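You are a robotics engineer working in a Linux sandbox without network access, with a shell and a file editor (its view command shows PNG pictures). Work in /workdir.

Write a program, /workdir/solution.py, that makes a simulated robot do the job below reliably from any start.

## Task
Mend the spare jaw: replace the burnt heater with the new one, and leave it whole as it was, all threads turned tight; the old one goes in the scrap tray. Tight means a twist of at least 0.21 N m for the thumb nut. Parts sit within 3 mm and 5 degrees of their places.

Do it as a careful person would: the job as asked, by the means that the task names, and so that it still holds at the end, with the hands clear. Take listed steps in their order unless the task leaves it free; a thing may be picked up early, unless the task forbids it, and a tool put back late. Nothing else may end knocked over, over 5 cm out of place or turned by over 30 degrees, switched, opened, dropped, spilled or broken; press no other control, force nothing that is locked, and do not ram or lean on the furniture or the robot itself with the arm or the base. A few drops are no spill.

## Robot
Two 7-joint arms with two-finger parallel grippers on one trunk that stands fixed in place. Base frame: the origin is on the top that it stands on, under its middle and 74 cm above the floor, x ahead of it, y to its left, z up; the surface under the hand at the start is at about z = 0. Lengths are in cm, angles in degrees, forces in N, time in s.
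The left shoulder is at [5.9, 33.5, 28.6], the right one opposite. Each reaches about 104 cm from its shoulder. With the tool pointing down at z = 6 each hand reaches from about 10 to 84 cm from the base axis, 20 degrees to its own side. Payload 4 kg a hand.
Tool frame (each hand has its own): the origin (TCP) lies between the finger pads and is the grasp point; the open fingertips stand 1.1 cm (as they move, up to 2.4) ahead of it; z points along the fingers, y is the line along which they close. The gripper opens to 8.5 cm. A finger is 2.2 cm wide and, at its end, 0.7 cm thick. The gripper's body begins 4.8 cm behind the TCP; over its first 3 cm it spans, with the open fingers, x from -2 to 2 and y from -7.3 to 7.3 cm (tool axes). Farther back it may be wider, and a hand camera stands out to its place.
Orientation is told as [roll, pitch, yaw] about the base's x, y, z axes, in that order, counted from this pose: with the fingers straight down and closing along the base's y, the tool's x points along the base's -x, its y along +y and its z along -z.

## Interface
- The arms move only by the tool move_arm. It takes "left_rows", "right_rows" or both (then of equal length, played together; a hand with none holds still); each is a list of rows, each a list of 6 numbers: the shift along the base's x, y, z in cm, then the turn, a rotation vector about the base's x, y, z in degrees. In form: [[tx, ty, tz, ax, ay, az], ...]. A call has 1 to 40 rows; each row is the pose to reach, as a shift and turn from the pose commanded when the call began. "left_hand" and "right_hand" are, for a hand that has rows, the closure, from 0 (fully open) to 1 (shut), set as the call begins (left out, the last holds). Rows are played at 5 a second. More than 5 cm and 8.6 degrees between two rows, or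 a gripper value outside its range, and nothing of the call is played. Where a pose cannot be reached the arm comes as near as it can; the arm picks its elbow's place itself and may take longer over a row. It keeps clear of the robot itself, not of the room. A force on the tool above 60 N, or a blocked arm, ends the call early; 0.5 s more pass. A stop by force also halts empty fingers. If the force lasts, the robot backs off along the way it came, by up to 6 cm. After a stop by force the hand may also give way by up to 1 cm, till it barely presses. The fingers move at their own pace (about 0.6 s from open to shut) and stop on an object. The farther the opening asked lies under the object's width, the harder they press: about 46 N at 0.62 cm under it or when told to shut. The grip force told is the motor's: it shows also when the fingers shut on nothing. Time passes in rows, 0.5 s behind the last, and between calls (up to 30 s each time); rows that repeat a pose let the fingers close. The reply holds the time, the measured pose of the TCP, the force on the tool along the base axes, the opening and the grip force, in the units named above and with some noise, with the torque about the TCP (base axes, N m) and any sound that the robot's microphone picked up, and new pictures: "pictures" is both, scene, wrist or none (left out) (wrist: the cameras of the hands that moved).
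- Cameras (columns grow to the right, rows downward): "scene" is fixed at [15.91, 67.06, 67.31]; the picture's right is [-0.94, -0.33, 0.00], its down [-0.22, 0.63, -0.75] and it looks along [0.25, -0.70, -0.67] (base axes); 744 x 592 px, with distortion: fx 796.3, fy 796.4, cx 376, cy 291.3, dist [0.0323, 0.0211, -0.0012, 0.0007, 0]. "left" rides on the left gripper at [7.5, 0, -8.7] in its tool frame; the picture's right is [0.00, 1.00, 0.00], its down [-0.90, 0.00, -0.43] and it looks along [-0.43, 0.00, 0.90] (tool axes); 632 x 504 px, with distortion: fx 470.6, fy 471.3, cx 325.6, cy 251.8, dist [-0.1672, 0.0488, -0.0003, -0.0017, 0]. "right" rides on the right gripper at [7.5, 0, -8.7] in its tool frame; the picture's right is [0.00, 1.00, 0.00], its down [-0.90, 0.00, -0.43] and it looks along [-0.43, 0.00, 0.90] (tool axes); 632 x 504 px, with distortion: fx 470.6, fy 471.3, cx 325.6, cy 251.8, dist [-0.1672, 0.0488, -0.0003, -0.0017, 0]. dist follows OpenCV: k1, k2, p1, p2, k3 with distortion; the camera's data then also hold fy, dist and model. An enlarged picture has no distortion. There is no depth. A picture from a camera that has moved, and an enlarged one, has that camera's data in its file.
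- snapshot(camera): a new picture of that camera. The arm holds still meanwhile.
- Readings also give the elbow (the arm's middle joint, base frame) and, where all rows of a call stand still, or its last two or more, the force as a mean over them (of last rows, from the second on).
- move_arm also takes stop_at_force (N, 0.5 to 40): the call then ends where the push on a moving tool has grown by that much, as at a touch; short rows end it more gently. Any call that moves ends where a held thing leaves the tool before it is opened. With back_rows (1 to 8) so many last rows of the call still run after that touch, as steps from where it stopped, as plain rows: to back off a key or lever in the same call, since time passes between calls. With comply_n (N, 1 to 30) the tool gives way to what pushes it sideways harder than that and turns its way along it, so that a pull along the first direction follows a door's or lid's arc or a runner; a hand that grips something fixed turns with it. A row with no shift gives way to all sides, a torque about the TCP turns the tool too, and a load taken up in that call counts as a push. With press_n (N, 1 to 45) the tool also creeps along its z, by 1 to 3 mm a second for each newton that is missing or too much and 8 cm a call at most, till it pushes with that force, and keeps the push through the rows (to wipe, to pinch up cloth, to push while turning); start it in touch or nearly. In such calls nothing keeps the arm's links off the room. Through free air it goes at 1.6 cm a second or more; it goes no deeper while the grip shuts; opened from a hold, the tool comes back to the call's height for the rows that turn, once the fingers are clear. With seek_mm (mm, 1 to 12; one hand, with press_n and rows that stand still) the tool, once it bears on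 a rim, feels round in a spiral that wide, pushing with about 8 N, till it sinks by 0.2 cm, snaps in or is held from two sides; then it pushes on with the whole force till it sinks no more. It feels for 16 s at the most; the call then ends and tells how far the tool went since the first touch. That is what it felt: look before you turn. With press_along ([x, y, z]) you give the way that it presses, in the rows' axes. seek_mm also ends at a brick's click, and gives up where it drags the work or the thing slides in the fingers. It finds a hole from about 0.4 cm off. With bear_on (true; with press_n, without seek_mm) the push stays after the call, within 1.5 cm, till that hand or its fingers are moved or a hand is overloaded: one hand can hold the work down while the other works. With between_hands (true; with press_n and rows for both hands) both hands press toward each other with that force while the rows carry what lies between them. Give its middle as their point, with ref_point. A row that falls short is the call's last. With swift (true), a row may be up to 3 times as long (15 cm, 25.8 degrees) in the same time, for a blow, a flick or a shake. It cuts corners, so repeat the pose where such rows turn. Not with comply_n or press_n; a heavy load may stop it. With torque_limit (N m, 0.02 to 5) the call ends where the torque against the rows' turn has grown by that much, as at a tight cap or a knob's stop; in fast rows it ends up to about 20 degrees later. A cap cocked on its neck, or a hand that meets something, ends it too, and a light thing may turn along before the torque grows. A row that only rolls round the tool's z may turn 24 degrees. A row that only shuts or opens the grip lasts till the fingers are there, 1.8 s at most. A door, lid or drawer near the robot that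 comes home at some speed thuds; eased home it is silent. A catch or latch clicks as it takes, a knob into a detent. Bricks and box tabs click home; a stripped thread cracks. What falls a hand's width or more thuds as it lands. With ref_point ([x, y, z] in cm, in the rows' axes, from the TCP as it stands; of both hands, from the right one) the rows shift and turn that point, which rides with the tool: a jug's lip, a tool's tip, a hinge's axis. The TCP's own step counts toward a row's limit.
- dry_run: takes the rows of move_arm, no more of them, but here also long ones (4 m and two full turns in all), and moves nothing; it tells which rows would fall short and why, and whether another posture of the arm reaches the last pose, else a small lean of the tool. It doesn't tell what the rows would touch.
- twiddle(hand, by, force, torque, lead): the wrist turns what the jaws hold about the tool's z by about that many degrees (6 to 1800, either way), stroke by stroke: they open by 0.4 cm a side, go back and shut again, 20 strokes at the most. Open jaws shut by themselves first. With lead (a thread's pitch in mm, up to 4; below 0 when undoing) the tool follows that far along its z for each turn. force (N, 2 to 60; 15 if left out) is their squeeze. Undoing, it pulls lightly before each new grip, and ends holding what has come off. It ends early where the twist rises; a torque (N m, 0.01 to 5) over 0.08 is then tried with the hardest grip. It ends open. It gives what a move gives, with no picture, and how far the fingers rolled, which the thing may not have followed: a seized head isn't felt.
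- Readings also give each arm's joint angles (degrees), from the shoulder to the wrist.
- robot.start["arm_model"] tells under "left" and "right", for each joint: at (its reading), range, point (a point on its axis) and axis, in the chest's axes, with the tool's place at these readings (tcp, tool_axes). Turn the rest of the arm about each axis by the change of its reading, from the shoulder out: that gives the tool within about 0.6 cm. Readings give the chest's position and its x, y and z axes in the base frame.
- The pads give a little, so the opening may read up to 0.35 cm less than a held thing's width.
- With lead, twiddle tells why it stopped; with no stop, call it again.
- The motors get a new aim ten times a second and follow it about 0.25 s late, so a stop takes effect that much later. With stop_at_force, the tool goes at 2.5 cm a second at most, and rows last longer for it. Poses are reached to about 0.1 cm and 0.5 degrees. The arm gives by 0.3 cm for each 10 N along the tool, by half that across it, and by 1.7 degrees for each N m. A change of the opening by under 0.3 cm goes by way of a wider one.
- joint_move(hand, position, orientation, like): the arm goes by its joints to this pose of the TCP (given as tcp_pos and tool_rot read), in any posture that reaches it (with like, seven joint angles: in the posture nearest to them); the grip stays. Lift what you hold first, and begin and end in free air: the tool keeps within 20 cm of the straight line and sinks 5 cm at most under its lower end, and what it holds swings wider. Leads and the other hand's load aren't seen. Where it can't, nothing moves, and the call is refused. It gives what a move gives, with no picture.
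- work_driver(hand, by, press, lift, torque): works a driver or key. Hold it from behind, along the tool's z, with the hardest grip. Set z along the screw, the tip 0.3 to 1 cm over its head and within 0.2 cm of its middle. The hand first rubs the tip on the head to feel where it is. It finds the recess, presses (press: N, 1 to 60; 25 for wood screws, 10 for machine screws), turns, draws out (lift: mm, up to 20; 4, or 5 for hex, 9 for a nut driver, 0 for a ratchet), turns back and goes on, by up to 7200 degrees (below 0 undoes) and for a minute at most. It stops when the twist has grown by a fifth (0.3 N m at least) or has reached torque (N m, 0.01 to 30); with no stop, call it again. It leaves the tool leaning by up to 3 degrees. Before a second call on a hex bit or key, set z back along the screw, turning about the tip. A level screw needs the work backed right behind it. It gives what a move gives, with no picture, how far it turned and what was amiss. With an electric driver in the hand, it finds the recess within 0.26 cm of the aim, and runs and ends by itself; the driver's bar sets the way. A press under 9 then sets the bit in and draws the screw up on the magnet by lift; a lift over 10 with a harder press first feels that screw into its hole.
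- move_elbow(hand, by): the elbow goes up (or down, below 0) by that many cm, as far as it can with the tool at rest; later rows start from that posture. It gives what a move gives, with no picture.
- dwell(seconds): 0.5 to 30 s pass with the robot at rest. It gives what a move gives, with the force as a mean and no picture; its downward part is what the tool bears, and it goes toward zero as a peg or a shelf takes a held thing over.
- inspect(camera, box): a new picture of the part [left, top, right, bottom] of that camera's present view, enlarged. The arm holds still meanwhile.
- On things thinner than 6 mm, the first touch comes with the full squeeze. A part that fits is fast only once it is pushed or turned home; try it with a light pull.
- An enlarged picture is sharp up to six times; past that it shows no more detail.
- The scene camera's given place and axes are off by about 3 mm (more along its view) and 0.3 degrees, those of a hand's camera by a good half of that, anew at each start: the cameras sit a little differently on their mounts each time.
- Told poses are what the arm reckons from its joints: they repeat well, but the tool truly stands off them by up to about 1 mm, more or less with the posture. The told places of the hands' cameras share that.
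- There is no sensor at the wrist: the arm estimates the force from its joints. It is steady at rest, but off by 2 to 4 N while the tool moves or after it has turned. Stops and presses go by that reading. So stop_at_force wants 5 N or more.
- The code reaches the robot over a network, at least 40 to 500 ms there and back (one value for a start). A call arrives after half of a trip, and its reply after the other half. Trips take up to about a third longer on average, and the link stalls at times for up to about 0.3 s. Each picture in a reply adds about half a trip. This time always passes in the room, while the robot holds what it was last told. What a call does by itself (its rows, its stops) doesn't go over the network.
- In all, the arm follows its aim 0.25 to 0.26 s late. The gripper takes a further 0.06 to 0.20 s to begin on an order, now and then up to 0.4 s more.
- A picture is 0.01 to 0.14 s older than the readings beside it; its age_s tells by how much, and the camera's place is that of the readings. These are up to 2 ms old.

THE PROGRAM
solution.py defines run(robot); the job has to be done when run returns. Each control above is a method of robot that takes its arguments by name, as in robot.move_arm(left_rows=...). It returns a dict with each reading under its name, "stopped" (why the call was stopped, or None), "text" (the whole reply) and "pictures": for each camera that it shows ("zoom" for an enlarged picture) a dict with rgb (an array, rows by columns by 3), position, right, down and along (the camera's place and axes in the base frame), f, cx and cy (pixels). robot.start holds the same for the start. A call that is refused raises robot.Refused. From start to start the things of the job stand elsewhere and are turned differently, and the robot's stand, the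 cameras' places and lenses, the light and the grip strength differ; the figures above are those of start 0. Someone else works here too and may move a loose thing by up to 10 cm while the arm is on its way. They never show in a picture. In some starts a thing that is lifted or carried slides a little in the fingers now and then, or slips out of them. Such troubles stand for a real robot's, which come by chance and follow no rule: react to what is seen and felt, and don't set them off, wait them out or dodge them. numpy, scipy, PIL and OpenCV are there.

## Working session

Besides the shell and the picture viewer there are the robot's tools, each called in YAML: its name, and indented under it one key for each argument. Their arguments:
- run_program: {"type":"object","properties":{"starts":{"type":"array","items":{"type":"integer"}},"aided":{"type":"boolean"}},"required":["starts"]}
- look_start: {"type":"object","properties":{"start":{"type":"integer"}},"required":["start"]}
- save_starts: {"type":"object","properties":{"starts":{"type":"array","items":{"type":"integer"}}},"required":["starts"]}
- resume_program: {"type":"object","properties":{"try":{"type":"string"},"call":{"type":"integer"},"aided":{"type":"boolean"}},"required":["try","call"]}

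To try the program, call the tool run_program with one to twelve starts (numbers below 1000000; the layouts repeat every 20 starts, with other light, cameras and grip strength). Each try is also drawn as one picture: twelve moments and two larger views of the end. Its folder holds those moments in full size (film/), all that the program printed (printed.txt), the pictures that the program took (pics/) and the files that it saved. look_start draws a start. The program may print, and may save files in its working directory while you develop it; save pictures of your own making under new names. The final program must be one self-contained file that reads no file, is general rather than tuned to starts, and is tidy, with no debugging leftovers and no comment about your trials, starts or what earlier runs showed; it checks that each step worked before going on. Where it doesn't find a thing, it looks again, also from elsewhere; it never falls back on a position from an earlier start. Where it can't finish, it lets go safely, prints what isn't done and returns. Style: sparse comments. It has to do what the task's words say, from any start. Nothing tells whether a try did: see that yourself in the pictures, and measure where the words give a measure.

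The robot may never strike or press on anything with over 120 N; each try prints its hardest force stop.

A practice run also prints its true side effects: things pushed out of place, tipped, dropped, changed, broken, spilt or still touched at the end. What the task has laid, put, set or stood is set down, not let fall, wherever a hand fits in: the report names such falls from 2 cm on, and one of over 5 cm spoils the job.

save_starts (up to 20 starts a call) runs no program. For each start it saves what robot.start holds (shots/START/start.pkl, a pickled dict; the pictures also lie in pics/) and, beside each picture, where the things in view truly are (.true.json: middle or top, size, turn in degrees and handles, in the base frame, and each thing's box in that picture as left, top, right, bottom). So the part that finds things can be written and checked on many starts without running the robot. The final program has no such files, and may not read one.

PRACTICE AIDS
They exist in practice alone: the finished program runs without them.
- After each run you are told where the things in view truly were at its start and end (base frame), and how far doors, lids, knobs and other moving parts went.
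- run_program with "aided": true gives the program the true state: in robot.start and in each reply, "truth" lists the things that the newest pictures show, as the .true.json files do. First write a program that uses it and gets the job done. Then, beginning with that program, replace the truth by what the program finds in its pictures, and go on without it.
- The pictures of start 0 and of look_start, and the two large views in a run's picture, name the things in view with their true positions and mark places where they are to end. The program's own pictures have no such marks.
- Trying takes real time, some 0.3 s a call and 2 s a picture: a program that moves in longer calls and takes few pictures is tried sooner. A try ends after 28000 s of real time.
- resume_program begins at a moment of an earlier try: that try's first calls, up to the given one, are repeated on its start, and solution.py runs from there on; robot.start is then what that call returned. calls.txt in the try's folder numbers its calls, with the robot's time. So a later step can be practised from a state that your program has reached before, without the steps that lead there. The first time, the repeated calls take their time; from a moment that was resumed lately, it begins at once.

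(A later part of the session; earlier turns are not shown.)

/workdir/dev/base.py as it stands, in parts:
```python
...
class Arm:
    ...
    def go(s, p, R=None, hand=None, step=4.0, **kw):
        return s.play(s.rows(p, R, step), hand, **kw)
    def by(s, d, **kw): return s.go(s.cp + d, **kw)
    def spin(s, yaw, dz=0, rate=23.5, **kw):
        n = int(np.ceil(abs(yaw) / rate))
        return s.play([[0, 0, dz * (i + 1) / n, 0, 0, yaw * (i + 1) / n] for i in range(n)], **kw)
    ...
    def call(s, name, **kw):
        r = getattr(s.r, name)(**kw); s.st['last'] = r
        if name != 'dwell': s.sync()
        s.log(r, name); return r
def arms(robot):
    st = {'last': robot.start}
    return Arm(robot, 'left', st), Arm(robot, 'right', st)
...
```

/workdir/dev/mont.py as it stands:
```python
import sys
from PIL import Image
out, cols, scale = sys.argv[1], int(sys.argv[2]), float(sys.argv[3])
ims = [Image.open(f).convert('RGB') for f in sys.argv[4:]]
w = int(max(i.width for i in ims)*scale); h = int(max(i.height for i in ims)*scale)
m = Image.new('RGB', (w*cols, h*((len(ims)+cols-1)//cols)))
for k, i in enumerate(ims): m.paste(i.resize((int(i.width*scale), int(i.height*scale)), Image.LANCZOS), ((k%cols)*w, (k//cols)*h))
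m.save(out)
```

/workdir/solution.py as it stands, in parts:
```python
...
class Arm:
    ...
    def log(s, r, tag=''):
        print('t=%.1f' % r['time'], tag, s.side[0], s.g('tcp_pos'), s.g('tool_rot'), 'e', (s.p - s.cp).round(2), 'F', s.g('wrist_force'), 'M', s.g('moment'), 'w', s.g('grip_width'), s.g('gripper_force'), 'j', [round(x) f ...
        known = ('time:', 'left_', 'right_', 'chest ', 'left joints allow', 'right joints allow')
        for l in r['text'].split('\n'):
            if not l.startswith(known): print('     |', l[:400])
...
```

View /workdir/pics/m1.png

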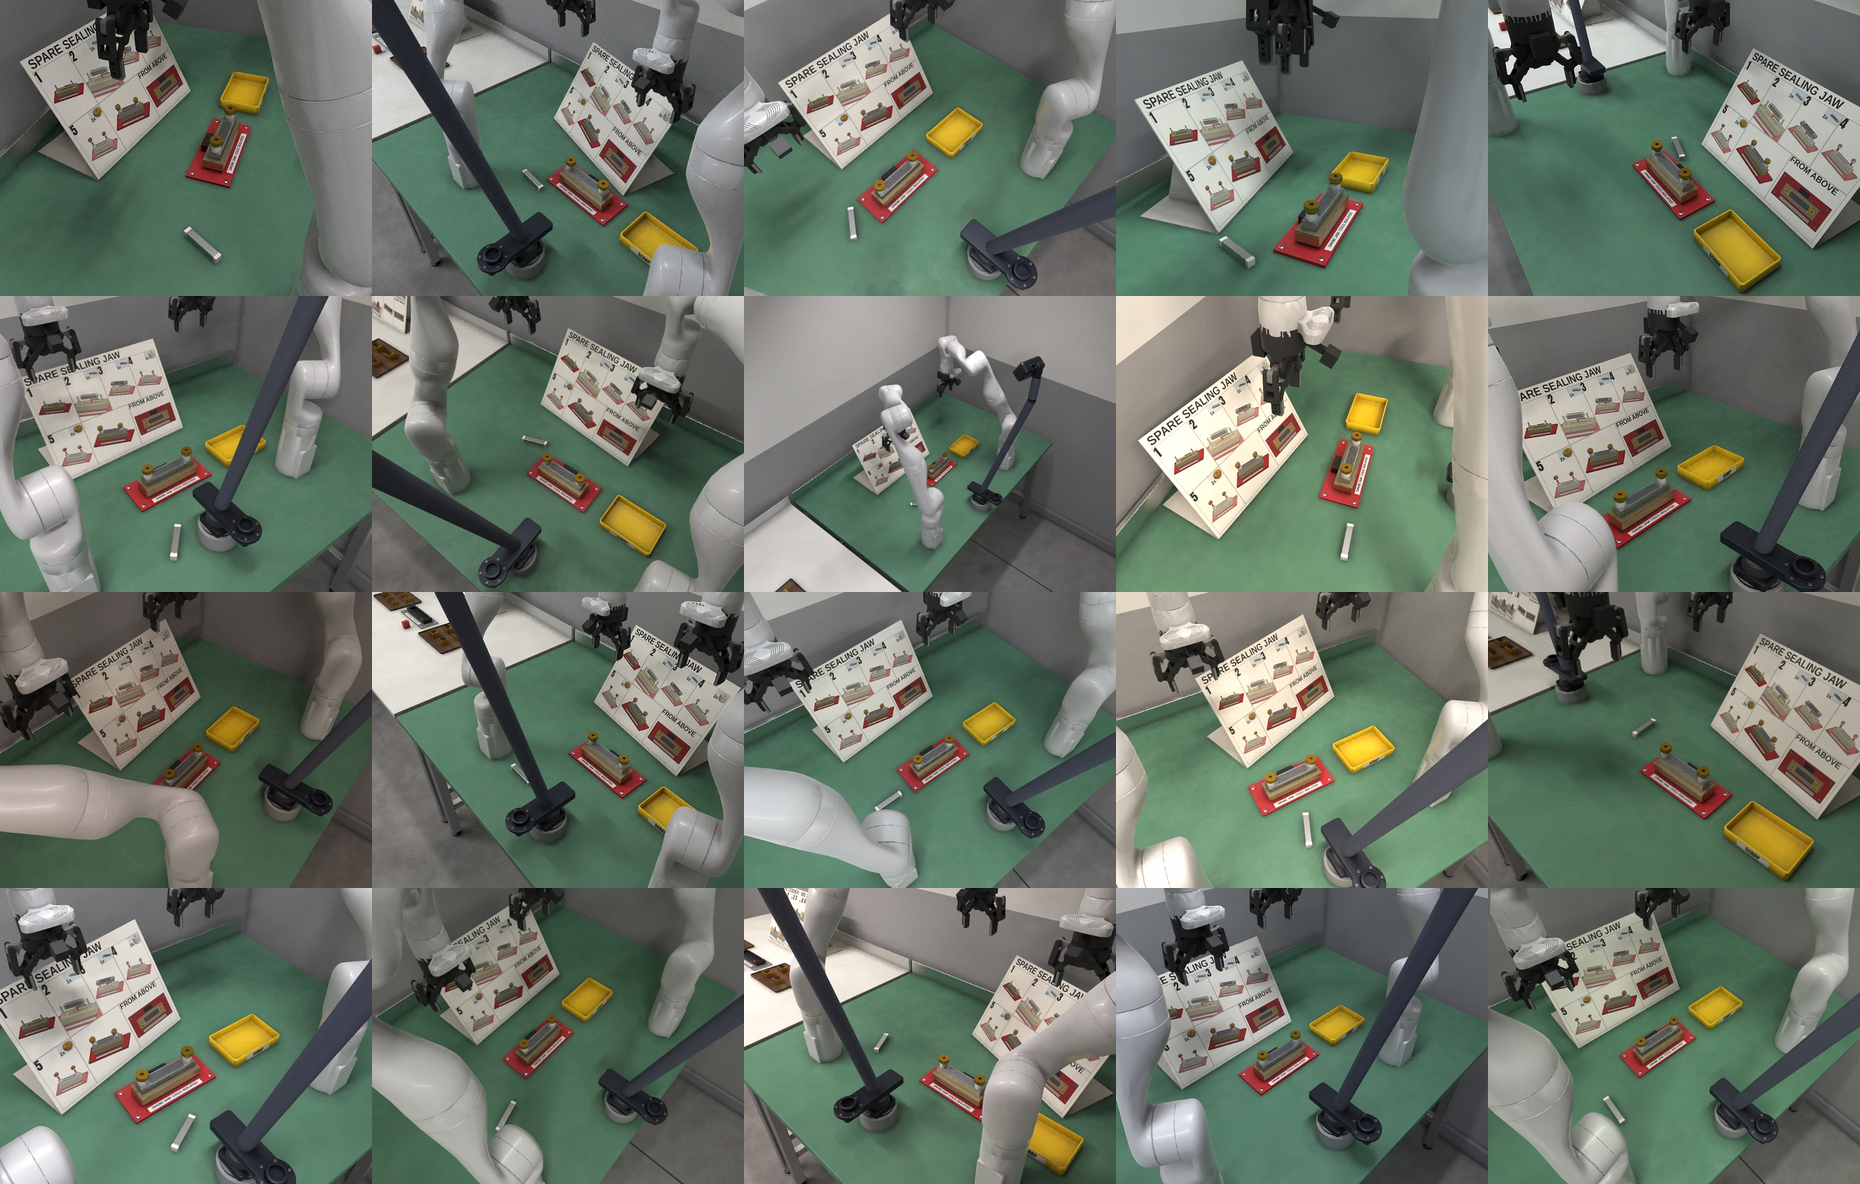

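```bash
cd /workdir
mkdir -p src; cat > src/head.py <<'E'
"""Replace the burnt heater of the spare sealing jaw.

Lengths are in cm and angles in degrees, in the robot's base frame.
"""
from dataclasses import dataclass

import cv2
import numpy as np
from scipy import ndimage
from scipy.optimize import least_squares
from scipy.spatial.transform import Rotation

UP = np.array([0.0, 0.0, 1.0])
DOWN = np.diag([-1.0, 1.0, -1.0])


def turn(vector):
    return Rotation.from_rotvec(vector, degrees=True).as_matrix()


def turn_z(angle):
    return turn(UP * angle)


def turn_between(a, b):
    return Rotation.from_matrix(b @ np.swapaxes(a, -1, -2)).as_rotvec(degrees=True)


def tool_axes(yaw, pitch=0.0):
    return turn_z(yaw) @ turn([0, pitch, 0]) @ DOWN


def wrap(angle, period=360.0):
    return (angle + period / 2) % period - period / 2


E
cat > src/kin.py <<'E'
class Chain:
    """The joints of one arm. All methods work on batches of postures."""

    def __init__(self, model, start):
        chest, origin = np.array(start["chest axes"]), np.array(start["chest position"])
        self.zero = np.array(model["at"])
        self.limits = np.array(model["range"])
        self.axes = np.array(model["axis"]) @ chest
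        self.axes /= np.linalg.norm(self.axes, axis=1, keepdims=True)
        self.points = np.array(model["point"] + [model["tcp"]]) @ chest + origin
        self.tool = Rotation.from_matrix((np.array(model["tool_axes"]) @ chest).T).as_matrix()
        self.skew = np.cross(np.eye(3), self.axes[:, None])

    def frames(self, q):
        angles = np.radians(q - self.zero)[:, :, None, None]
        turns = np.eye(3) + np.sin(angles) * self.skew + (1 - np.cos(angles)) * (self.skew @ self.skew)
        rot = np.tile(np.eye(3), (len(q), 1, 1))
        points, axes = [np.tile(self.points[0], (len(q), 1))], []
        for i in range(7):
            axes.append(rot @ self.axes[i])
            rot = rot @ turns[:, i]
            points.append(points[-1] + rot @ (self.points[i + 1] - self.points[i]))
        return np.stack(points, 1), np.stack(axes, 1), rot @ self.tool

    def step(self, q, pos, rot, free=np.ones(7)):
        """One least-motion step towards a pose; also gives how far off the pose was."""
        points, axes, now = self.frames(q)
        lever = np.cross(axes, points[:, 7:] - points[:, :7]) / 30
        jac = np.concatenate([lever, axes], 2) * free[:, None]
        error = np.hstack([(pos - points[:, 7]) / 30, np.radians(turn_between(now, rot))])
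        gram = np.swapaxes(jac, 1, 2) @ jac + 1e-4 * np.eye(6)
        move = np.degrees(jac @ np.linalg.solve(gram, error[..., None]))[..., 0]
        move /= np.maximum(1, np.abs(move).max(1, keepdims=True) / 25)
        return q + move, 30 * np.linalg.norm(error, axis=1)
E
cat > /tmp/t.py <<'E'
import sys,re,pickle,ast
exec(open('src/head.py').read()+open('src/kin.py').read())
np.set_printoptions(precision=1, suppress=True, linewidth=160)
s=pickle.load(open('shots/0/start.pkl','rb'))
ch=Chain(s['arm_model']['left'],s)
rows=[]
for l in open('runs/008_start40/log.txt'):
    m=re.match(r't=([\d.]+) (.*?) ?l (\[.*?\]) (\[.*?\]) e (\[.*?\]) F .* j (\[.*\])',l)
    if m: rows.append((float(m[1]),m[2],np.array(eval(m[3])),np.array(eval(m[4])),m[5],np.array(eval(m[6]),float)))
def R_(r): return Rotation.from_euler('xyz',r,degrees=True).as_matrix()@DOWN
n=0
for a,b in zip(rows,rows[1:]):
    v=turn_between(R_(a[3]),R_(b[3]))
    if np.linalg.norm(v)>170: continue
    if np.abs(a[5]-b[5]).max()<15: continue
    q=a[5][None].copy()
    for t in np.linspace(0,1,21)[1:]:
        for k in range(1): q,e=ch.step(q,(a[2]+(b[2]-a[2])*t)[None],(turn(v*t)@R_(a[3]))[None])
    q,e=ch.step(q,b[2][None],R_(b[3])[None])
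    print(b[0],b[2],round(v[2]),b[5],q[0]-b[5],e); n+=1
    if n>16: break
q=np.array([[9,54,-73,109,59,65,64.]]); p=np.array([[31.5,1.2,10]])
for y in np.arange(10,191,10): q,e=ch.step(q,p,tool_axes(y)[None])
print(q)
E
python3 /tmp/t.py; grep -B2 -E "^t=[0-9.]+ (grip|burnt|INS)" runs/008_start40/log.txt | cut -c1-120 | head -60
```

```text
5.1 [31.4 -5.1 19.9] 10 [ 38.  29. -27.  92.  15.  62. 100.] [ 0.4 -0.   0.1  0.5 -0.4  0.3  0.7] [0.]
8.1 [31.5 -5.  20. ] 90 [53. 26. -5. 93.  2. 61. 22.] [-0.9  0.2 -0.4  0.4  0.5 -0.4 -0.4] [0.]
11.1 [31.5 -5.1 20. ] 90 [ 66.  26.  15.  94.  -8.  61. -59.] [ 1.3  0.   1.8  0.2 -0.6 -0.2  0.7] [0.]
12.9 [31.6 -5.  20. ] -101 [ 21.  38. -58.  92.  35.  69.   4.] [ 29.  -11.7  49.2   1.3 -30.4  -8.4  26.1] [0.]
16.6 [31.5  1.2 13. ] -80 [  8.  50. -74. 108.  54.  67.  68.] [-0.3  0.5 -0.3 -0.4 -0.1 -0.1 -0. ] [0.]
111.7 [19.9 -4.  12.9] -100 [ 90.  27.  29. 112. -18.  46.  39.] [ 0.2 -0.2  0.2 -0.  -0.2 -0.1  0.2] [0.]
112.8 [20.  -4.   2.9] 0 [ 84.  38.  22. 117. -28.  30.  48.] [-0.3  0.3 -1.2 -0.1  0.8 -0.6 -1. ] [0.]
116.6 [20.  -4.  14.1] 0 [ 92.  26.  31. 112. -18.  48.  39.] [-0.7 -0.5 -0.4 -0.5  0.3 -0.6 -0.2] [0.]
118.0 [ 31.5 -11.2  16. ] 0 [ 78.  37.  30.  87. -20.  62.  47.] [-0.   0.1  0.4 -0.4 -0.4  0.1  0. ] [0.]
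120.5 [ 31.5 -11.2  13. ] -80 [ 65.  37.   8.  89.  -6.  55. 115.] [ 0.4  0.1  0.8 -0.4 -0.3 -0.2  0.2] [0.]
221.3 [19.9 -9.9 12.9] -99 [ 99.  35.  42. 102. -29.  54.  44.] [ 0.4  0.3 -0.1 -0.   0.3 -0.3  0.3] [0.]
226.7 [ 20. -10.  14.] 0 [ 99.  34.  42. 101. -27.  55.  44.] [ 0.5  0.2 -0.1  0.1 -0.5  0.  -0.3] [0.]
228.3 [31.5  1.2 13. ] 0 [ 80.  31.  42. 110. -26.  50.  65.] [ 0.5 -0.4  0.   0.1 -0.6 -0.3  0.4] [0.]
234.2 [ 20.  -16.   11.9] 0 [ 97.  42.  40.  90. -30.  59.  41.] [ 0.3  0.2 -0.4  0.1 -0.1 -0.2 -0.2] [0.]
241.1 [ 31.5 -11.2  13. ] 0 [ 83.  41.  39.  89. -29.  60.  54.] [-0.   0.4  0.5  0.1 -0.3  0.4  0.3] [0.]
246.9 [ 20. -22.  12.] 0 [ 96.  49.  39.  76. -31.  66.  37.] [-1.  -0.8 -1.3  0.5  0.7 -0.6 -1.1] [0.]
253.8 [31.5 -4.9 16. ] 0 [ 83.  33.  42.  98. -26.  59.  58.] [ 0.3  0.   0.1  0.4  0.3 -0.5 -0.2] [0.]
[[ 30.1  33.3 -29.9 110.1  23.9  42.6 -83.8]]
     T burnt heater [31.5, -5.0, 4.3] -90.0 0
t=271.5  l [31.56, -5.02, 6.62] [0.1, 0.1, 90.0] e [ 0.06 -0.02 -0.1 ] F [2.0, 0.4, -0.5] M [-0.1, 0.34, 0.03] w 2.95 0.
t=272.8 burnt l [31.5, -5.03, 6.64] [0.2, 0.1, 90.0] e [ 0.   -0.03 -0.08] F [0.8, -0.5, -0.7] M [0.05, 0.23, -0.04] w 1
--
     T new heater [27.7, 23.2, 0.8] 152.0 0
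t=294.2  l [27.74, 23.15, 3.23] [-0.1, -0.2, 151.9] e [ 0.04 -0.05  0.01] F [-1.3, -1.0, 0.1] M [0.31, -0.2, 0.0] w 3.04
t=295.5 grip l [27.74, 23.15, 3.24] [-0.1, -0.2, 151.9] e [ 0.04 -0.05  0.02] F [-1.0, -0.8, 0.4] M [0.31, -0.25, 0.06] 
--
t=300.6  l [31.5, -4.75, 7.73] [-0.1, 0.2, 89.9] e [0.   0.   0.01] F [-1.7, -0.5, -1.5] M [0.18, -0.35, -0.15] w 1.6 40
     T new heater [31.5, -4.7, 5.3] 90.0 0
t=303.3 INS new (0.0, 0.25) want 6.72 l [31.5, -4.73, 7.14] [-0.1, -0.5, 90.0] e [0.   0.02 0.  ] F [-0.6, 1.5, 0.5] M [
--
t=304.2  l [31.47, -4.73, 7.7] [-0.1, 0.0, 90.0] e [-0.03  0.02 -0.02] F [-0.6, 0.9, 0.1] M [-0.25, -0.01, -0.08] w 1.6 
t=304.9  l [31.47, -4.74, 7.71] [-0.1, 0.0, 90.0] e [-0.03  0.08 -0.01] F [-0.5, 0.8, -0.1] M [-0.15, -0.07, 0.06] w 1.6
t=307.5 INS new (0.0, 0.18) want 6.72 l [31.5, -4.77, 7.16] [-0.1, -0.1, 90.0] e [0.   0.05 0.  ] F [0.9, -1.1, -0.3] M 
--
t=308.4  l [31.5, -4.79, 7.73] [-0.1, 0.0, 90.0] e [0.   0.03 0.01] F [0.8, -1.4, -2.0] M [0.05, 0.02, 0.07] w 1.6 39.8 
t=309.2  l [31.5, -4.8, 7.74] [-0.1, 0.0, 90.0] e [0.   0.08 0.02] F [0.8, -1.5, -2.0] M [0.09, 0.09, 0.08] w 1.6 40.1 j
t=311.6 INS new (0.0, 0.12) want 6.72 l [31.5, -4.81, 7.17] [-0.1, -0.1, 90.0] e [0.   0.07 0.  ] F [0.2, -0.4, 1.3] M [
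--
t=312.3  l [31.5, -4.81, 7.7] [-0.1, 0.0, 90.0] e [ 0.    0.07 -0.02] F [1.0, 0.8, -0.8] M [0.02, 0.07, -0.13] w 1.6 39.
t=313.1  l [31.5, -4.82, 7.71] [-0.1, 0.0, 90.0] e [ 0.    0.11 -0.01] F [1.0, 0.7, -0.7] M [0.07, 0.01, -0.08] w 1.6 39
t=315.8 INS new (0.0, 0.07) want 6.72 l [31.48, -5.01, 6.7] [-0.1, 0.4, 90.0] e [-0.02 -0.08  0.23] F [-2.2, -0.7, 4.2] 
--
     T crimp bar [41.6, -5.1, 1.0] -90.0 0
t=323.2  l [41.49, -5.02, 2.77] [0.0, -0.1, 90.0] e [-0.01 -0.02 -0.03] F [0.0, 1.5, -1.1] M [-0.25, 0.2, 0.08] w 4.32 0
t=324.1 grip l [41.5, -5.02, 2.85] [-0.1, 0.0, 90.0] e [ 0.   -0.02  0.05] F [1.1, 0.9, -0.1] M [-0.3, 0.1, 0.17] w 3.0 
--
t=328.2  l [31.51, -4.85, 11.53] [0.1, -0.1, 90.0] e [ 0.01 -0.1   0.03] F [-1.1, 1.8, -5.5] M [-0.35, 0.04, -0.04] w 3.
     T crimp bar [31.6, -4.9, 9.7] -90.0 0
t=337.4 INS bar (0.0, 0.25) want 6.80 l [31.5, -4.87, 6.84] [0.0, 0.1, 90.0] e [ 0.   -0.12  0.  ] F [0.6, -0.7, -0.9] M
--
     T spacer sleeve [20.1, -16.0, 0.8] -90.0 0
t=343.6  l [20.04, -16.04, 2.75] [0.1, 0.0, 90.0] e [ 0.04 -0.04 -0.05] F [1.1, -1.3, 0.6] M [0.21, 0.08, 0.08] w 3.44 0
t=344.8 grip l [20.03, -16.05, 2.77] [0.1, 0.0, 90.0] e [ 0.03 -0.05 -0.03] F [1.5, -1.5, 0.4] M [0.21, 0.12, 0.03] w 2.
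--
t=348.6  l [31.51, 1.46, 11.52] [0.1, 0.0, 90.0] e [0.01 0.01 0.02] F [1.3, -1.5, 1.0] M [0.27, 0.05, 0.04] w 2.11 39.2 
     T spacer sleeve [31.6, 1.5, 9.6] -90.0 0
t=350.5 INS sleeve (0.0, 0.25) want 8.60 l [31.54, 1.41, 11.25] [0.1, 0.0, 90.0] e [ 0.04 -0.04  0.  ] F [-0.6, 0.9, 0.7
--
t=351.2  l [31.52, 1.43, 11.48] [0.1, 0.0, 90.0] e [ 0.02 -0.02 -0.02] F [-0.6, 0.9, 0.0] M [-0.28, 0.02, 0.02] w 2.11 3
t=352.1  l [31.53, 1.29, 11.51] [0.1, 0.0, 90.0] e [ 0.03 -0.09  0.01] F [-0.5, 0.6, -0.3] M [-0.09, -0.06, -0.12] w 2.1
t=358.1 INS sleeve (0.0, 0.18) want 8.60 l [31.49, 1.23, 8.55] [0.1, 0.1, 89.9] e [-0.01 -0.15  0.2 ] F [-2.6, -2.2, 4.3
--
     T spacer sleeve [20.1, -22.1, 0.8] -90.0 0
t=367.2  l [19.95, -22.02, 2.72] [0.1, 0.0, 90.0] e [-0.05 -0.02 -0.08] F [-1.0, 0.0, 0.2] M [-0.15, -0.02, 0.02] w 3.44
t=368.4 grip l [20.04, -21.99, 2.75] [0.1, 0.0, 90.0] e [ 0.04  0.01 -0.05] F [-0.5, 0.0, 0.4] M [-0.16, 0.1, 0.01] w 2.
--
t=372.4  l [31.5, -10.98, 11.38] [0.2, 0.1, 89.9] e [ 0.   -0.03 -0.12] F [-0.7, 0.4, -0.3] M [-0.14, 0.03, 0.06] w 2.11
     T spacer sleeve [31.5, -11.1, 9.4] -90.0 0
t=378.5 INS sleeve (0.0, 0.25) want 8.60 l [31.46, -11.01, 8.56] [0.2, 0.0, 90.0] e [-0.04 -0.06  0.21] F [-0.9, 1.4, 7.
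--
     T thumb nut [20.0, -4.0, 0.8] -180.0 0
t=385.8  l [19.94, -4.03, 2.35] [0.1, 0.0, 90.0] e [-0.06 -0.03 -0.05] F [-0.4, -2.2, -0.5] M [0.45, -0.18, -0.01] w 4.1
t=386.9 grip l [19.98, -4.01, 2.41] [0.1, 0.0, 90.0] e [-0.02 -0.01  0.01] F [0.2, -2.4, 1.6] M [0.42, -0.31, -0.11] w 2
--
     T thumb nut [20.1, -10.1, 0.8] 179.0 0
t=507.3  l [20.01, -10.01, 2.43] [-0.1, 0.1, 90.0] e [ 0.01 -0.01  0.03] F [0.8, 1.2, 0.4] M [-0.13, 0.11, -0.1] w 4.2 0
t=508.5 grip l [20.01, -10.02, 2.44] [-0.1, 0.1, 90.0] e [ 0.01 -0.02  0.04] F [0.8, 0.9, 0.5] M [-0.12, 0.19, -0.04] w 
```

```bash
cd /workdir; cat > dev/e8.py <<'E'
def jm(robot, A, ch, q):
    P, _, R = ch.frames(np.array([q], float))
    o = Rot.from_matrix(R[0] @ DOWN).as_euler('xyz', degrees=True)
    try:
        A.call('joint_move', hand=A.side, position=[float(x) for x in P[0, 7]], orientation=[float(x) for x in o], like=[float(x) for x in q])
        print('   want', np.round(q), P[0, 7].round(2))
    except robot.Refused as e: print('REFUSED', e)
def ik(ch, side, p, yaw):
    sg = 1 if side == 'left' else -1
    d = np.array(p[:2]) - ch.points[0, :2]
    az = np.degrees(np.arctan2(d[1], d[0]))
    q = np.array([[-sg * az, 30, 0, 90, 0, 60, wrap(180 + sg * az - sg * yaw)]])
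    for i in range(12): q, e = ch.step(q, np.array([p], float), tool_axes(yaw)[None], np.array([1, 1, 0, 1, 1, 1, 1.]))
    return q[0]
def run(robot):
    import sys; sys.stdout = open("log.txt", "w", buffering=1)
    L, R = arms(robot)
    ch = {s: Chain(robot.start['arm_model'][s], robot.start) for s in ('left', 'right')}
    T = robot.start['truth']
    for A in (L, R): A.go([A.p[0], A.p[1], 42])
    for A in (L, R): jm(robot, A, ch[A.side], [0, -20, 0, 75, 0, 60, 90])
    C = np.array([t for t in T if 'bar' in t['name'] or 'nut' in t['name'] or 'sleeve' in t['name']][0]['centre'][:2])
    bars = [t for t in T if 'bar' in t['name']]
    if bars: C = np.array(bars[0]['centre'][:2])
    robot.snapshot(camera='scene')
    for A, sg in ((L, 1), (R, -1)):
        c = ch[A.side]
        for p, yaw in (([30, -8 * sg, 38], 90 * sg), ([32, -5 * sg, 38], 180 * sg), ([55, -8 * sg, 38], 90 * sg)):
            jm(robot, A, c, ik(c, A.side, p, yaw)); robot.snapshot(camera=A.side)
        y0 = 125 * sg if C[0] < 45 else 140 * sg
        for dy, z in ((-135, 24), (-45, 30), (45, 20), (135, 30)):
            yaw = y0 + dy
            p = np.r_[C, z] + tool_axes(yaw)[:, 0] * (-7.5 + (z + 8.7) * 0.33)
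            jm(robot, A, c, ik(c, A.side, [p[0], p[1], 36], yaw))
            A.go(p); robot.snapshot(camera=A.side); A.go([p[0], p[1], 36])
        if A is L:
            for rate in (8.5, 12, 16, 23.5):
                jm(robot, A, c, ik(c, A.side, [31, 0, 30], 30))
                A.spin(180, rate=rate, tag='rate %s' % rate); A.spin(-180, rate=rate, tag='back')
            goal = A.cp + [0, 0, -3]; A.go(goal)
            for i in range(4): A.by(goal - A.p, tag='fix'); print('  off', (A.p - goal).round(2))
            for d in ([0, 0, -.5], [0, 0, -.5], [.3, 0, 0], [0, .3, 0]):
                goal += d; A.by(d); print('  off', (A.p - goal).round(2))
                for i in range(2): A.by(goal - A.p, tag='fix'); print('  off', (A.p - goal).round(2))
            print(robot.dry_run(left_rows=[[12 - A.cp[0], 3 - A.cp[1], 0, 0, 0, 0], [12 - A.cp[0], 3 - A.cp[1], -27, 0, 0, 0]]))
            print(robot.dry_run(left_rows=[[0, 0, -3, 0, 0, 0]]))
            A.go([A.p[0], A.p[1], 38])
        jm(robot, A, c, [0, -20, 0, 75, 0, 60, 90])
E
cat src/head.py src/kin.py dev/base.py dev/e8.py > solution.py
```

```text
(no output)
```

run_program:
  starts: [204,205,210,211,213,214,215,206]
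  aided: true

```text
start 204: the program ran to its end; ended at 174 s after 83 calls; force stops 0; side effects: none; picture: runs/010_start204/film.png
truly, at the start (base frame, cm): new heater middle [45.1, 5.6, 0.8], turned -19.0 degrees; crimp bar middle [55.0, -3.5, 5.0], turned 0.0 degrees; spacer sleeve middle [48.8, -3.5, 6.6], turned 0.0 degrees; spacer sleeve middle [61.2, -3.5, 6.6], turned 0.0 degrees; thumb nut middle [48.8, -3.5, 8.2], turned 0.0 degrees; thumb nut middle [61.2, -3.5, 8.2], turned 0.0 degrees; scrap top [80.0, -3.5, 0.5], turned 0.0 degrees; leaflet middle [68.4, 21.3, 13.3], turned -2.0 degrees
truly, at the end (base frame, cm): new heater middle [45.1, 5.6, 0.8], turned -19.0 degrees; crimp bar middle [55.0, -3.5, 5.0], turned 0.0 degrees; spacer sleeve middle [48.8, -3.5, 6.6], turned 0.0 degrees; spacer sleeve middle [61.2, -3.5, 6.6], turned 0.0 degrees; thumb nut middle [48.8, -3.5, 8.2], turned 0.0 degrees; thumb nut middle [61.2, -3.5, 8.2], turned 0.0 degrees; scrap top [80.0, -3.5, 0.5], turned 0.0 degrees

start 205: the program ran to its end; ended at 175 s after 83 calls; force stops 0; side effects: none; picture: runs/010_start205/film.png
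truly, at the start (base frame, cm): new heater middle [3.8, 9.8, 0.8], turned 139.0 degrees; crimp bar middle [21.5, 0.0, 5.0], turned -90.0 degrees; spacer sleeve middle [21.5, 6.2, 6.6], turned -90.0 degrees; spacer sleeve middle [21.5, -6.2, 6.6], turned -90.0 degrees; thumb nut middle [21.5, 6.2, 8.2], turned -90.0 degrees; thumb nut middle [21.5, -6.2, 8.2], turned -90.0 degrees; scrap top [21.5, -25.0, 0.5], turned -90.0 degrees; leaflet middle [48.6, 3.3, 13.3], turned -87.0 degrees; scrap tray middle [21.5, -25.0, 1.5], turned -90.0 degrees
truly, at the end (base frame, cm): new heater middle [3.8, 9.8, 0.8], turned 139.0 degrees; crimp bar middle [21.5, 0.0, 5.0], turned -90.0 degrees; spacer sleeve middle [21.5, 6.2, 6.6], turned -90.0 degrees; spacer sleeve middle [21.5, -6.2, 6.6], turned -90.0 degrees; thumb nut middle [21.5, 6.2, 8.2], turned -90.0 degrees; thumb nut middle [21.5, -6.2, 8.2], turned -90.0 degrees; scrap top [21.5, -25.0, 0.5], turned -90.0 degrees

start 210: the program ran to its end; ended at 211 s after 83 calls; force stops 0; side effects: none; picture: runs/010_start210/film.png
truly, at the start (base frame, cm): new heater middle [14.5, 24.7, 0.8], turned 93.0 degrees; crimp bar middle [26.5, 10.0, 5.0], turned -90.0 degrees; spacer sleeve middle [26.5, 16.2, 6.6], turned -90.0 degrees; spacer sleeve middle [26.5, 3.8, 6.6], turned -90.0 degrees; thumb nut middle [26.5, 16.2, 8.2], turned -90.0 degrees; thumb nut middle [26.5, 3.8, 8.2], turned -90.0 degrees; scrap top [26.5, -15.0, 0.5], turned -90.0 degrees; leaflet middle [53.8, -0.1, 13.3], turned -87.0 degrees; scrap tray middle [26.5, -15.0, 1.5], turned -90.0 degrees
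truly, at the end (base frame, cm): new heater middle [14.5, 24.7, 0.8], turned 93.0 degrees; crimp bar middle [26.5, 10.0, 5.0], turned -90.0 degrees; spacer sleeve middle [26.5, 16.2, 6.6], turned -90.0 degrees; spacer sleeve middle [26.5, 3.8, 6.6], turned -90.0 degrees; thumb nut middle [26.5, 16.2, 8.2], turned -90.0 degrees; thumb nut middle [26.5, 3.8, 8.2], turned -90.0 degrees; scrap top [26.5, -15.0, 0.5], turned -90.0 degrees

start 211: the program ran to its end; ended at 185 s after 83 calls; force stops 0; side effects: none; picture: runs/010_start211/film.png
truly, at the start (base frame, cm): crimp bar middle [26.5, 5.0, 5.0], turned -90.0 degrees; spacer sleeve middle [26.5, 11.2, 6.6], turned -90.0 degrees; spacer sleeve middle [26.5, -1.2, 6.6], turned -90.0 degrees; thumb nut middle [26.5, 11.2, 8.2], turned -90.0 degrees; thumb nut middle [26.5, -1.2, 8.2], turned -90.0 degrees; scrap top [26.5, -20.0, 0.5], turned -90.0 degrees; leaflet middle [52.3, 8.0, 13.3], turned -99.0 degrees; scrap tray middle [26.5, -20.0, 1.5], turned -90.0 degrees
truly, at the end (base frame, cm): new heater middle [4.9, 18.5, 0.8], turned 89.0 degrees; crimp bar middle [26.5, 5.0, 5.0], turned -90.0 degrees; spacer sleeve middle [26.5, 11.2, 6.6], turned -90.0 degrees; spacer sleeve middle [26.5, -1.2, 6.6], turned -90.0 degrees; thumb nut middle [26.5, 11.2, 8.2], turned -90.0 degrees; thumb nut middle [26.5, -1.2, 8.2], turned -90.0 degrees; scrap top [26.5, -20.0, 0.5], turned -90.0 degrees

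start 213: the program ran to its end; ended at 176 s after 83 calls; force stops 0; side effects: none; picture: runs/010_start213/film.png
truly, at the start (base frame, cm): new heater middle [12.2, 3.1, 0.8], turned 156.0 degrees; crimp bar middle [26.5, 0.0, 5.0], turned -90.0 degrees; spacer sleeve middle [26.5, 6.2, 6.6], turned -90.0 degrees; spacer sleeve middle [26.5, -6.2, 6.6], turned -90.0 degrees; thumb nut middle [26.5, 6.2, 8.2], turned -90.0 degrees; thumb nut middle [26.5, -6.2, 8.2], turned -90.0 degrees; scrap top [26.5, -25.0, 0.5], turned -90.0 degrees; leaflet middle [54.0, -7.9, 13.3], turned -71.0 degrees; scrap tray middle [26.5, -25.0, 1.5], turned -90.0 degrees
truly, at the end (base frame, cm): new heater middle [12.2, 3.1, 0.8], turned 156.0 degrees; crimp bar middle [26.5, 0.0, 5.0], turned -90.0 degrees; spacer sleeve middle [26.5, 6.2, 6.6], turned -90.0 degrees; spacer sleeve middle [26.5, -6.2, 6.6], turned -90.0 degrees; thumb nut middle [26.5, 6.2, 8.2], turned -90.0 degrees; thumb nut middle [26.5, -6.2, 8.2], turned -90.0 degrees; scrap top [26.5, -25.0, 0.5], turned -90.0 degrees

start 214: the program ran to its end; ended at 186 s after 83 calls; force stops 0; side effects: none; picture: runs/010_start214/film.png
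truly, at the start (base frame, cm): new heater middle [31.2, 4.6, 0.8], turned 96.0 degrees; crimp bar middle [55.0, -3.5, 5.0], turned 0.0 degrees; spacer sleeve middle [48.8, -3.5, 6.6], turned 0.0 degrees; spacer sleeve middle [61.2, -3.5, 6.6], turned 0.0 degrees; thumb nut middle [48.8, -3.5, 8.2], turned 0.0 degrees; thumb nut middle [61.2, -3.5, 8.2], turned 0.0 degrees; scrap top [80.0, -3.5, 0.5], turned 0.0 degrees; scrap tray middle [80.0, -3.5, 1.5], turned 0.0 degrees; leaflet middle [67.1, 24.0, 13.3], turned -14.0 degrees
truly, at the end (base frame, cm): new heater middle [31.2, 4.6, 0.8], turned 96.0 degrees; crimp bar middle [55.0, -3.5, 5.0], turned 0.0 degrees; spacer sleeve middle [48.8, -3.5, 6.6], turned 0.0 degrees; spacer sleeve middle [61.2, -3.5, 6.6], turned 0.0 degrees; thumb nut middle [48.8, -3.5, 8.2], turned 0.0 degrees; thumb nut middle [61.2, -3.5, 8.2], turned 0.0 degrees; scrap top [80.0, -3.5, 0.5], turned 0.0 degrees

start 215: the program ran to its end; ended at 214 s after 83 calls; force stops 0; side effects: none; picture: runs/010_start215/film.png
truly, at the start (base frame, cm): new heater middle [13.2, 4.4, 0.8], turned 118.0 degrees; crimp bar middle [26.5, 0.0, 5.0], turned -90.0 degrees; spacer sleeve middle [26.5, 6.2, 6.6], turned -90.0 degrees; spacer sleeve middle [26.5, -6.2, 6.6], turned -90.0 degrees; thumb nut middle [26.5, 6.2, 8.2], turned -90.0 degrees; thumb nut middle [26.5, -6.2, 8.2], turned -90.0 degrees; scrap top [26.5, -25.0, 0.5], turned -90.0 degrees; leaflet middle [48.1, 6.1, 13.3], turned -75.0 degrees; scrap tray middle [26.5, -25.0, 1.5], turned -90.0 degrees
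truly, at the end (base frame, cm): new heater middle [13.2, 4.4, 0.8], turned 118.0 degrees; crimp bar middle [26.5, 0.0, 5.0], turned -90.0 degrees; spacer sleeve middle [26.5, 6.2, 6.6], turned -90.0 degrees; spacer sleeve middle [26.5, -6.2, 6.6], turned -90.0 degrees; thumb nut middle [26.5, 6.2, 8.2], turned -90.0 degrees; thumb nut middle [26.5, -6.2, 8.2], turned -90.0 degrees; scrap top [26.5, -25.0, 0.5], turned -90.0 degrees

start 206: the program ran to its end; ended at 189 s after 83 calls; force stops 0; side effects: none; picture: runs/010_start206/film.png
truly, at the start (base frame, cm): new heater middle [33.3, 22.7, 0.8], turned -70.0 degrees; crimp bar middle [26.5, 5.0, 5.0], turned -90.0 degrees; spacer sleeve middle [26.5, 11.2, 6.6], turned -90.0 degrees; spacer sleeve middle [26.5, -1.2, 6.6], turned -90.0 degrees; thumb nut middle [26.5, 11.2, 8.2], turned -90.0 degrees; thumb nut middle [26.5, -1.2, 8.2], turned -90.0 degrees; scrap top [26.5, -20.0, 0.5], turned -90.0 degrees; leaflet middle [56.2, 10.9, 13.3], turned -97.0 degrees; scrap tray middle [26.5, -20.0, 1.5], turned -90.0 degrees
truly, at the end (base frame, cm): new heater middle [33.3, 22.7, 0.8], turned -70.0 degrees; crimp bar middle [26.5, 5.0, 5.0], turned -90.0 degrees; spacer sleeve middle [26.5, -1.2, 6.6], turned -90.0 degrees; thumb nut middle [26.5, 11.2, 8.2], turned -90.0 degrees; thumb nut middle [26.5, -1.2, 8.2], turned -90.0 degrees; scrap top [26.5, -20.0, 0.5], turned -90.0 degrees
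```

```bash
cd /workdir; sed -e 's/ F \[.*\] M \[[^]]*\]//' runs/010_start213/log.txt | cut -c1-420 | sed -n '1,12p;30,200p' | head -75; grep -c REFUSED runs/010*/log.txt; grep -h -E "REFUSED|\|" runs/010*/log.txt | cut -c1-200| sort | uniq -c | sort -rn | head
```

```text
t=1.2  l [44.81, 10.14, 41.99] [0.0, -0.1, -0.1] e [-0.02  0.03 -0.01] w 8.53 0.1 j [9, 23, -36, 61, 14, 100, 139]
t=2.4  r [46.03, -28.73, 42.05] [0.2, -0.2, -0.1] e [-0.06  0.01  0.05] w 8.53 0.0 j [-38, 28, -79, 70, 28, 102, 147]
t=5.7 joint_move l [45.42, 32.86, 73.07] [-64.9, 0.0, 90.1] e [0. 0. 0.] w 8.53 0.0 j [0, -20, 0, 75, 0, 60, 90]
   want [  0 -20   0  75   0  60  90] [45.41 32.84 73.06]
t=10.0 joint_move r [45.4, -32.91, 73.04] [64.9, -0.2, -89.7] e [0. 0. 0.] w 8.53 0.1 j [1, -20, 1, 75, 0, 60, 90]
   want [  0 -20   0  75   0  60  90] [ 45.4  -32.88  73.07]
t=14.0 joint_move l [29.91, -7.99, 38.03] [0.0, -0.1, 89.8] e [0. 0. 0.] w 8.53 0.0 j [58, 23, -3, 65, 1, 93, 30]
   want [59. 22.  0. 65.  0. 93. 31.] [30. -8. 38.]
t=19.3 joint_move l [31.99, -5.05, 37.99] [0.0, 0.1, 179.8] e [0. 0. 0.] w 8.53 0.0 j [56, 20, 1, 68, 0, 92, -55]
   want [ 55.  20.   0.  68.   0.  92. -55.] [32. -5. 38.]
t=25.6 joint_move l [53.49, -6.74, 36.76] [0.1, -0.1, 90.0] e [0. 0. 0.] w 8.53 0.0 j [40, 54, 1, 8, -1, 118, 50]
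   want [ 40.  62.   0. -10.   0. 128.  50.] [53.48 -6.73 36.78]
   want [53. 15.  0. 90.  0. 75. 97.] [31.  0. 30.]
t=73.7 rate 8.5 l [31.05, -0.01, 30.01] [0.1, -0.2, -149.9] e [ 0.04  0.   -0.01] w 8.53 0.0 j [75, 16, 30, 91, -8, 75, -74]
t=78.7 back l [30.96, -0.0, 29.97] [0.0, -0.1, 30.0] e [-0.05  0.01 -0.05] w 8.53 0.2 j [53, 15, 0, 90, 0, 75, 97]
t=79.7 joint_move l [30.96, -0.01, 29.99] [0.0, -0.1, 30.2] e [0. 0. 0.] w 8.53 0.1 j [53, 15, 0, 90, 0, 75, 97]
   want [53. 15.  0. 90.  0. 75. 97.] [31.  0. 30.]
t=83.3 rate 12 l [30.94, -0.02, 30.02] [0.3, -0.1, -149.7] e [-0.02 -0.01  0.03] w 8.53 0.1 j [74, 16, 28, 91, -8, 75, -75]
t=87.0 back l [30.99, 0.01, 30.01] [0.0, -0.1, 29.9] e [0.03 0.02 0.02] w 8.53 0.0 j [52, 15, -1, 90, 0, 75, 97]
t=87.9 joint_move l [31.01, -0.01, 29.98] [0.0, -0.1, 30.1] e [0. 0. 0.] w 8.53 0.2 j [54, 15, 2, 90, 0, 75, 98]
   want [53. 15.  0. 90.  0. 75. 97.] [31.  0. 30.]
t=91.1 rate 16 l [31.0, 0.0, 30.02] [0.1, 0.3, -149.7] e [-0.01  0.01  0.04] w 8.53 0.1 j [105, 37, 90, 92, -36, 89, -44]
t=94.3 back l [31.03, -0.06, 30.01] [0.0, -0.1, 29.8] e [ 0.02 -0.05  0.03] w 8.53 0.0 j [19, 22, -48, 89, 17, 77, 81]
t=97.3 joint_move l [30.97, -0.01, 30.01] [0.1, 0.1, 29.8] e [0. 0. 0.] w 8.53 0.0 j [54, 15, 1, 90, 0, 75, 98]
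   want [53. 15.  0. 90.  0. 75. 97.] [31.  0. 30.]
t=100.5 rate 23.5 l [30.95, -0.03, 30.04] [0.1, 0.0, -149.6] e [-0.02 -0.02  0.03] w 8.53 0.1 j [105, 39, 94, 92, -39, 91, -41]
t=103.6 back l [31.0, -0.02, 30.06] [0.1, -0.1, 29.8] e [ 0.03 -0.01  0.05] w 8.53 0.1 j [21, 21, -44, 89, 15, 77, 83]
t=104.4  l [30.93, -0.01, 26.98] [0.3, -0.1, 30.1] e [-0.04  0.   -0.03] w 8.53 0.1 j [22, 22, -44, 93, 16, 72, 81]
t=105.2 fix l [31.02, -0.03, 27.02] [0.3, -0.1, 30.1] e [ 0.01 -0.02 -0.02] w 8.53 0.0 j [22, 22, -44, 92, 16, 72, 81]
  off [ 0.05 -0.02  0.01]
t=106.0 fix l [31.02, -0.03, 27.01] [0.3, -0.1, 30.1] e [ 0.06 -0.04 -0.02] w 8.53 0.0 j [22, 22, -44, 92, 16, 72, 81]
  off [ 0.05 -0.02  0.  ]
t=106.8 fix l [30.96, 0.04, 27.01] [0.3, -0.1, 30.1] e [ 0.05  0.01 -0.02] w 8.53 0.2 j [22, 22, -44, 93, 16, 72, 81]
  off [-0.01  0.05  0.  ]
t=107.6 fix l [30.96, 0.04, 27.01] [0.3, -0.1, 30.1] e [ 0.04  0.06 -0.02] w 8.53 0.1 j [22, 22, -44, 93, 16, 72, 81]
  off [-0.01  0.05  0.  ]
t=108.4  l [30.95, 0.03, 26.52] [0.3, -0.1, 30.1] e [ 0.03  0.05 -0.01] w 8.53 0.1 j [22, 22, -44, 93, 16, 71, 81]
  off [-0.02  0.04  0.01]
t=109.2 fix l [30.96, 0.01, 26.55] [0.3, -0.1, 30.1] e [0.02 0.07 0.03] w 8.53 0.0 j [22, 22, -44, 93, 16, 71, 81]
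  off [-0.01  0.02  0.04]
t=110.0 fix l [31.04, -0.05, 26.45] [0.3, -0.1, 30.1] e [ 0.09  0.03 -0.03] w 8.53 0.0 j [22, 23, -44, 93, 16, 71, 81]
  off [ 0.07 -0.04 -0.06]
t=110.8  l [30.95, -0.08, 25.95] [0.3, -0.1, 30.1] e [ 0.    0.   -0.03] w 8.53 0.0 j [22, 23, -44, 94, 17, 70, 81]
  off [-0.02 -0.07 -0.06]
t=111.7 fix l [30.99, 0.02, 26.08] [0.3, -0.1, 30.1] e [0.02 0.03 0.04] w 8.53 0.0 j [22, 23, -44, 94, 16, 70, 81]
  off [0.02 0.03 0.07]
t=112.5 fix l [30.95, -0.04, 25.98] [0.3, -0.1, 30.1] e [0.   0.   0.01] w 8.53 0.1 j [22, 23, -44, 94, 17, 70, 81]
  off [-0.02 -0.03 -0.03]
t=113.3  l [31.3, -0.02, 25.95] [0.3, -0.1, 30.1] e [ 0.05  0.02 -0.02] w 8.53 0.0 j [22, 23, -43, 94, 17, 70, 81]
  off [ 0.03 -0.01 -0.06]
t=114.1 fix l [31.29, -0.04, 25.95] [0.3, -0.1, 30.1] e [ 0.07 -0.01 -0.08] w 8.53 0.1 j [22, 23, -43, 94, 17, 70, 81]
  off [ 0.02 -0.03 -0.06]
t=114.9 fix l [31.27, -0.01, 26.09] [0.3, -0.1, 30.1] e [ 0.07 -0.01 -0.  ] w 8.53 0.1 j [22, 23, -43, 93, 17, 70, 81]
  off [0.   0.   0.08]
t=115.7  l [31.23, 0.24, 26.09] [0.2, -0.1, 30.1] e [ 0.03 -0.06 -0.  ] w 8.53 0.0 j [22, 23, -44, 94, 16, 70, 82]
  off [-0.04 -0.05  0.08]
t=116.5 fix l [31.31, 0.36, 25.98] [0.3, -0.1, 30.1] e [ 0.07  0.01 -0.03] w 8.53 0.1 j [21, 23, -44, 94, 16, 70, 82]
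  off [ 0.04  0.07 -0.03]
t=117.3 fix l [31.21, 0.26, 26.07] [0.3, -0.1, 30.1] e [ 0.01 -0.02  0.03] w 8.53 0.1 j [22, 23, -44, 94, 16, 70, 82]
  off [-0.06 -0.03  0.06]
{'stopped': None, 'text': 'every row is in reach', 'every row is in reach': '', 'truth': [{'name': 'new heater', 'centre': [12.2, 3.1, 0.8], 'size': [9.0, 1.6, 1.6], 'yaw': 156.0, 'tilt': 0, 'foot_top_z': [0.0, 1.6]}, {'name': 'crimp bar', 'centre': [26.5, 0.0, 5.0], 'size': [15.0, 3.0, 2.0], 'yaw': -90.0, 'tilt': 0, 'foot_top_z': [4.0, 6.0]}, {'name': 'spacer sleeve', 'centre': [26.5, 6.2, 6.6], 'size': [2.1, 2.1, 1
{'stopped': None, 'text': 'every row is in reach', 'every row is in reach': '', 'truth': [{'name': 'new heater', 'centre': [12.2, 3.1, 0.8], 'size': [9.0, 1.6, 1.6], 'yaw': 156.0, 'tilt': 0, 'foot_top_z': [0.0, 1.6]}, {'name': 'crimp bar', 'centre': [26.5, 0.0, 5.0], 'size': [15.0, 3.0, 2.0], 'yaw': -90.0, 'tilt': 0, 'foot_top_z': [4.0, 6.0]}, {'name': 'spacer sleeve', 'centre': [26.5, 6.2, 6.6], 'size': [2.1, 2.1, 1
t=118.7  l [31.23, 0.33, 38.0] [-0.2, -0.1, 30.0] e [0.02 0.07 0.  ] w 8.53 0.0 j [21, 18, -45, 76, 13, 90, 85]
t=121.6 joint_move l [45.39, 32.83, 73.1] [-65.1, 0.2, 90.0] e [0. 0. 0.] w 8.53 0.1 j [3, -20, 1, 75, 2, 60, 88]
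   want [  0 -20   0  75   0  60  90] [45.41 32.84 73.06]
t=125.3 joint_move r [29.98, 8.04, 38.04] [0.2, 0.0, -89.9] e [0. 0. 0.] w 8.53 0.1 j [58, 23, -3, 65, 1, 93, 30]
   want [60. 23.  0. 65.  0. 93. 30.] [30.  8. 38.]
t=130.6 joint_move r [32.0, 4.94, 38.0] [-0.3, -0.1, -179.9] e [0. 0. 0.] w 8.53 0.1 j [55, 20, 0, 68, 0, 91, -55]
   want [ 55.  20.   0.  68.   0.  92. -55.] [32.  5. 38.]
t=136.9 joint_move r [53.45, 6.68, 36.79] [-0.2, 0.1, -90.2] e [0. 0. 0.] w 8.53 0.1 j [40, 54, 2, 10, -2, 117, 50]
   want [ 40.  62.   0. -10.   0. 128.  50.] [53.48  6.73 36.78]
t=147.2 joint_move r [27.09, -3.26, 36.01] [-0.1, 0.0, 100.1] e [0. 0. 0.] w 8.53 0.0 j [55, 7, 1, 89, 0, 84, -134]
   want [  54.    7.    0.   89.   -0.   84. -134.] [27.07 -3.24 36.  ]
t=148.6  r [27.07, -3.23, 23.94] [0.0, 0.1, 100.0] e [-0.    0.01 -0.06] w 8.53 0.1 j [54, 12, 0, 106, 0, 62, -134]
t=150.1  r [27.06, -3.26, 35.99] [-0.2, -0.1, 100.1] e [-0.01 -0.02 -0.01] w 8.53 0.1 j [54, 7, 0, 89, 0, 84, -134]
runs/010_start204/log.txt:0
runs/010_start205/log.txt:0
runs/010_start206/log.txt:0
runs/010_start210/log.txt:0
runs/010_start211/log.txt:0
runs/010_start213/log.txt:0
runs/010_start214/log.txt:0
runs/010_start215/log.txt:0
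      2      | left hand out of reach, approached as far as the arm can: row 2 (row 2: joint 4, 6 at its end (1 is at the shoulder); short by 3.1 cm and 0.0 degrees)
```

```bash
cd /workdir
cd runs/010_start205/pics; ls *.png | tr '\n' ' '; python3 ../../../dev/mont.py /workdir/pics/m1.png 4 0.7 $(ls *_left.png | tail -n +2) 00[45]_scene.png $(ls *_right.png | tail -n +2)
```

```text
000_left.png 000_right.png 000_scene.png 006_scene.png 008_left.png 011_left.png 014_left.png 018_left.png 023_left.png 028_left.png 033_left.png 078_right.png 080_right.png 083_right.png 087_right.png 092_right.png 097_right.png 101_right.png Traceback (most recent call last):
  File "/workdir/runs/010_start205/pics/../../../dev/mont.py", line 4, in <module>
    ims = [Image.open(f).convert('RGB') for f in sys.argv[4:]]
           ~~~~~~~~~~^^^
    fp = builtins.open(filename, "rb")
FileNotFoundError: [Errno 2] No such file or directory: '00[45]_scene.png'
```

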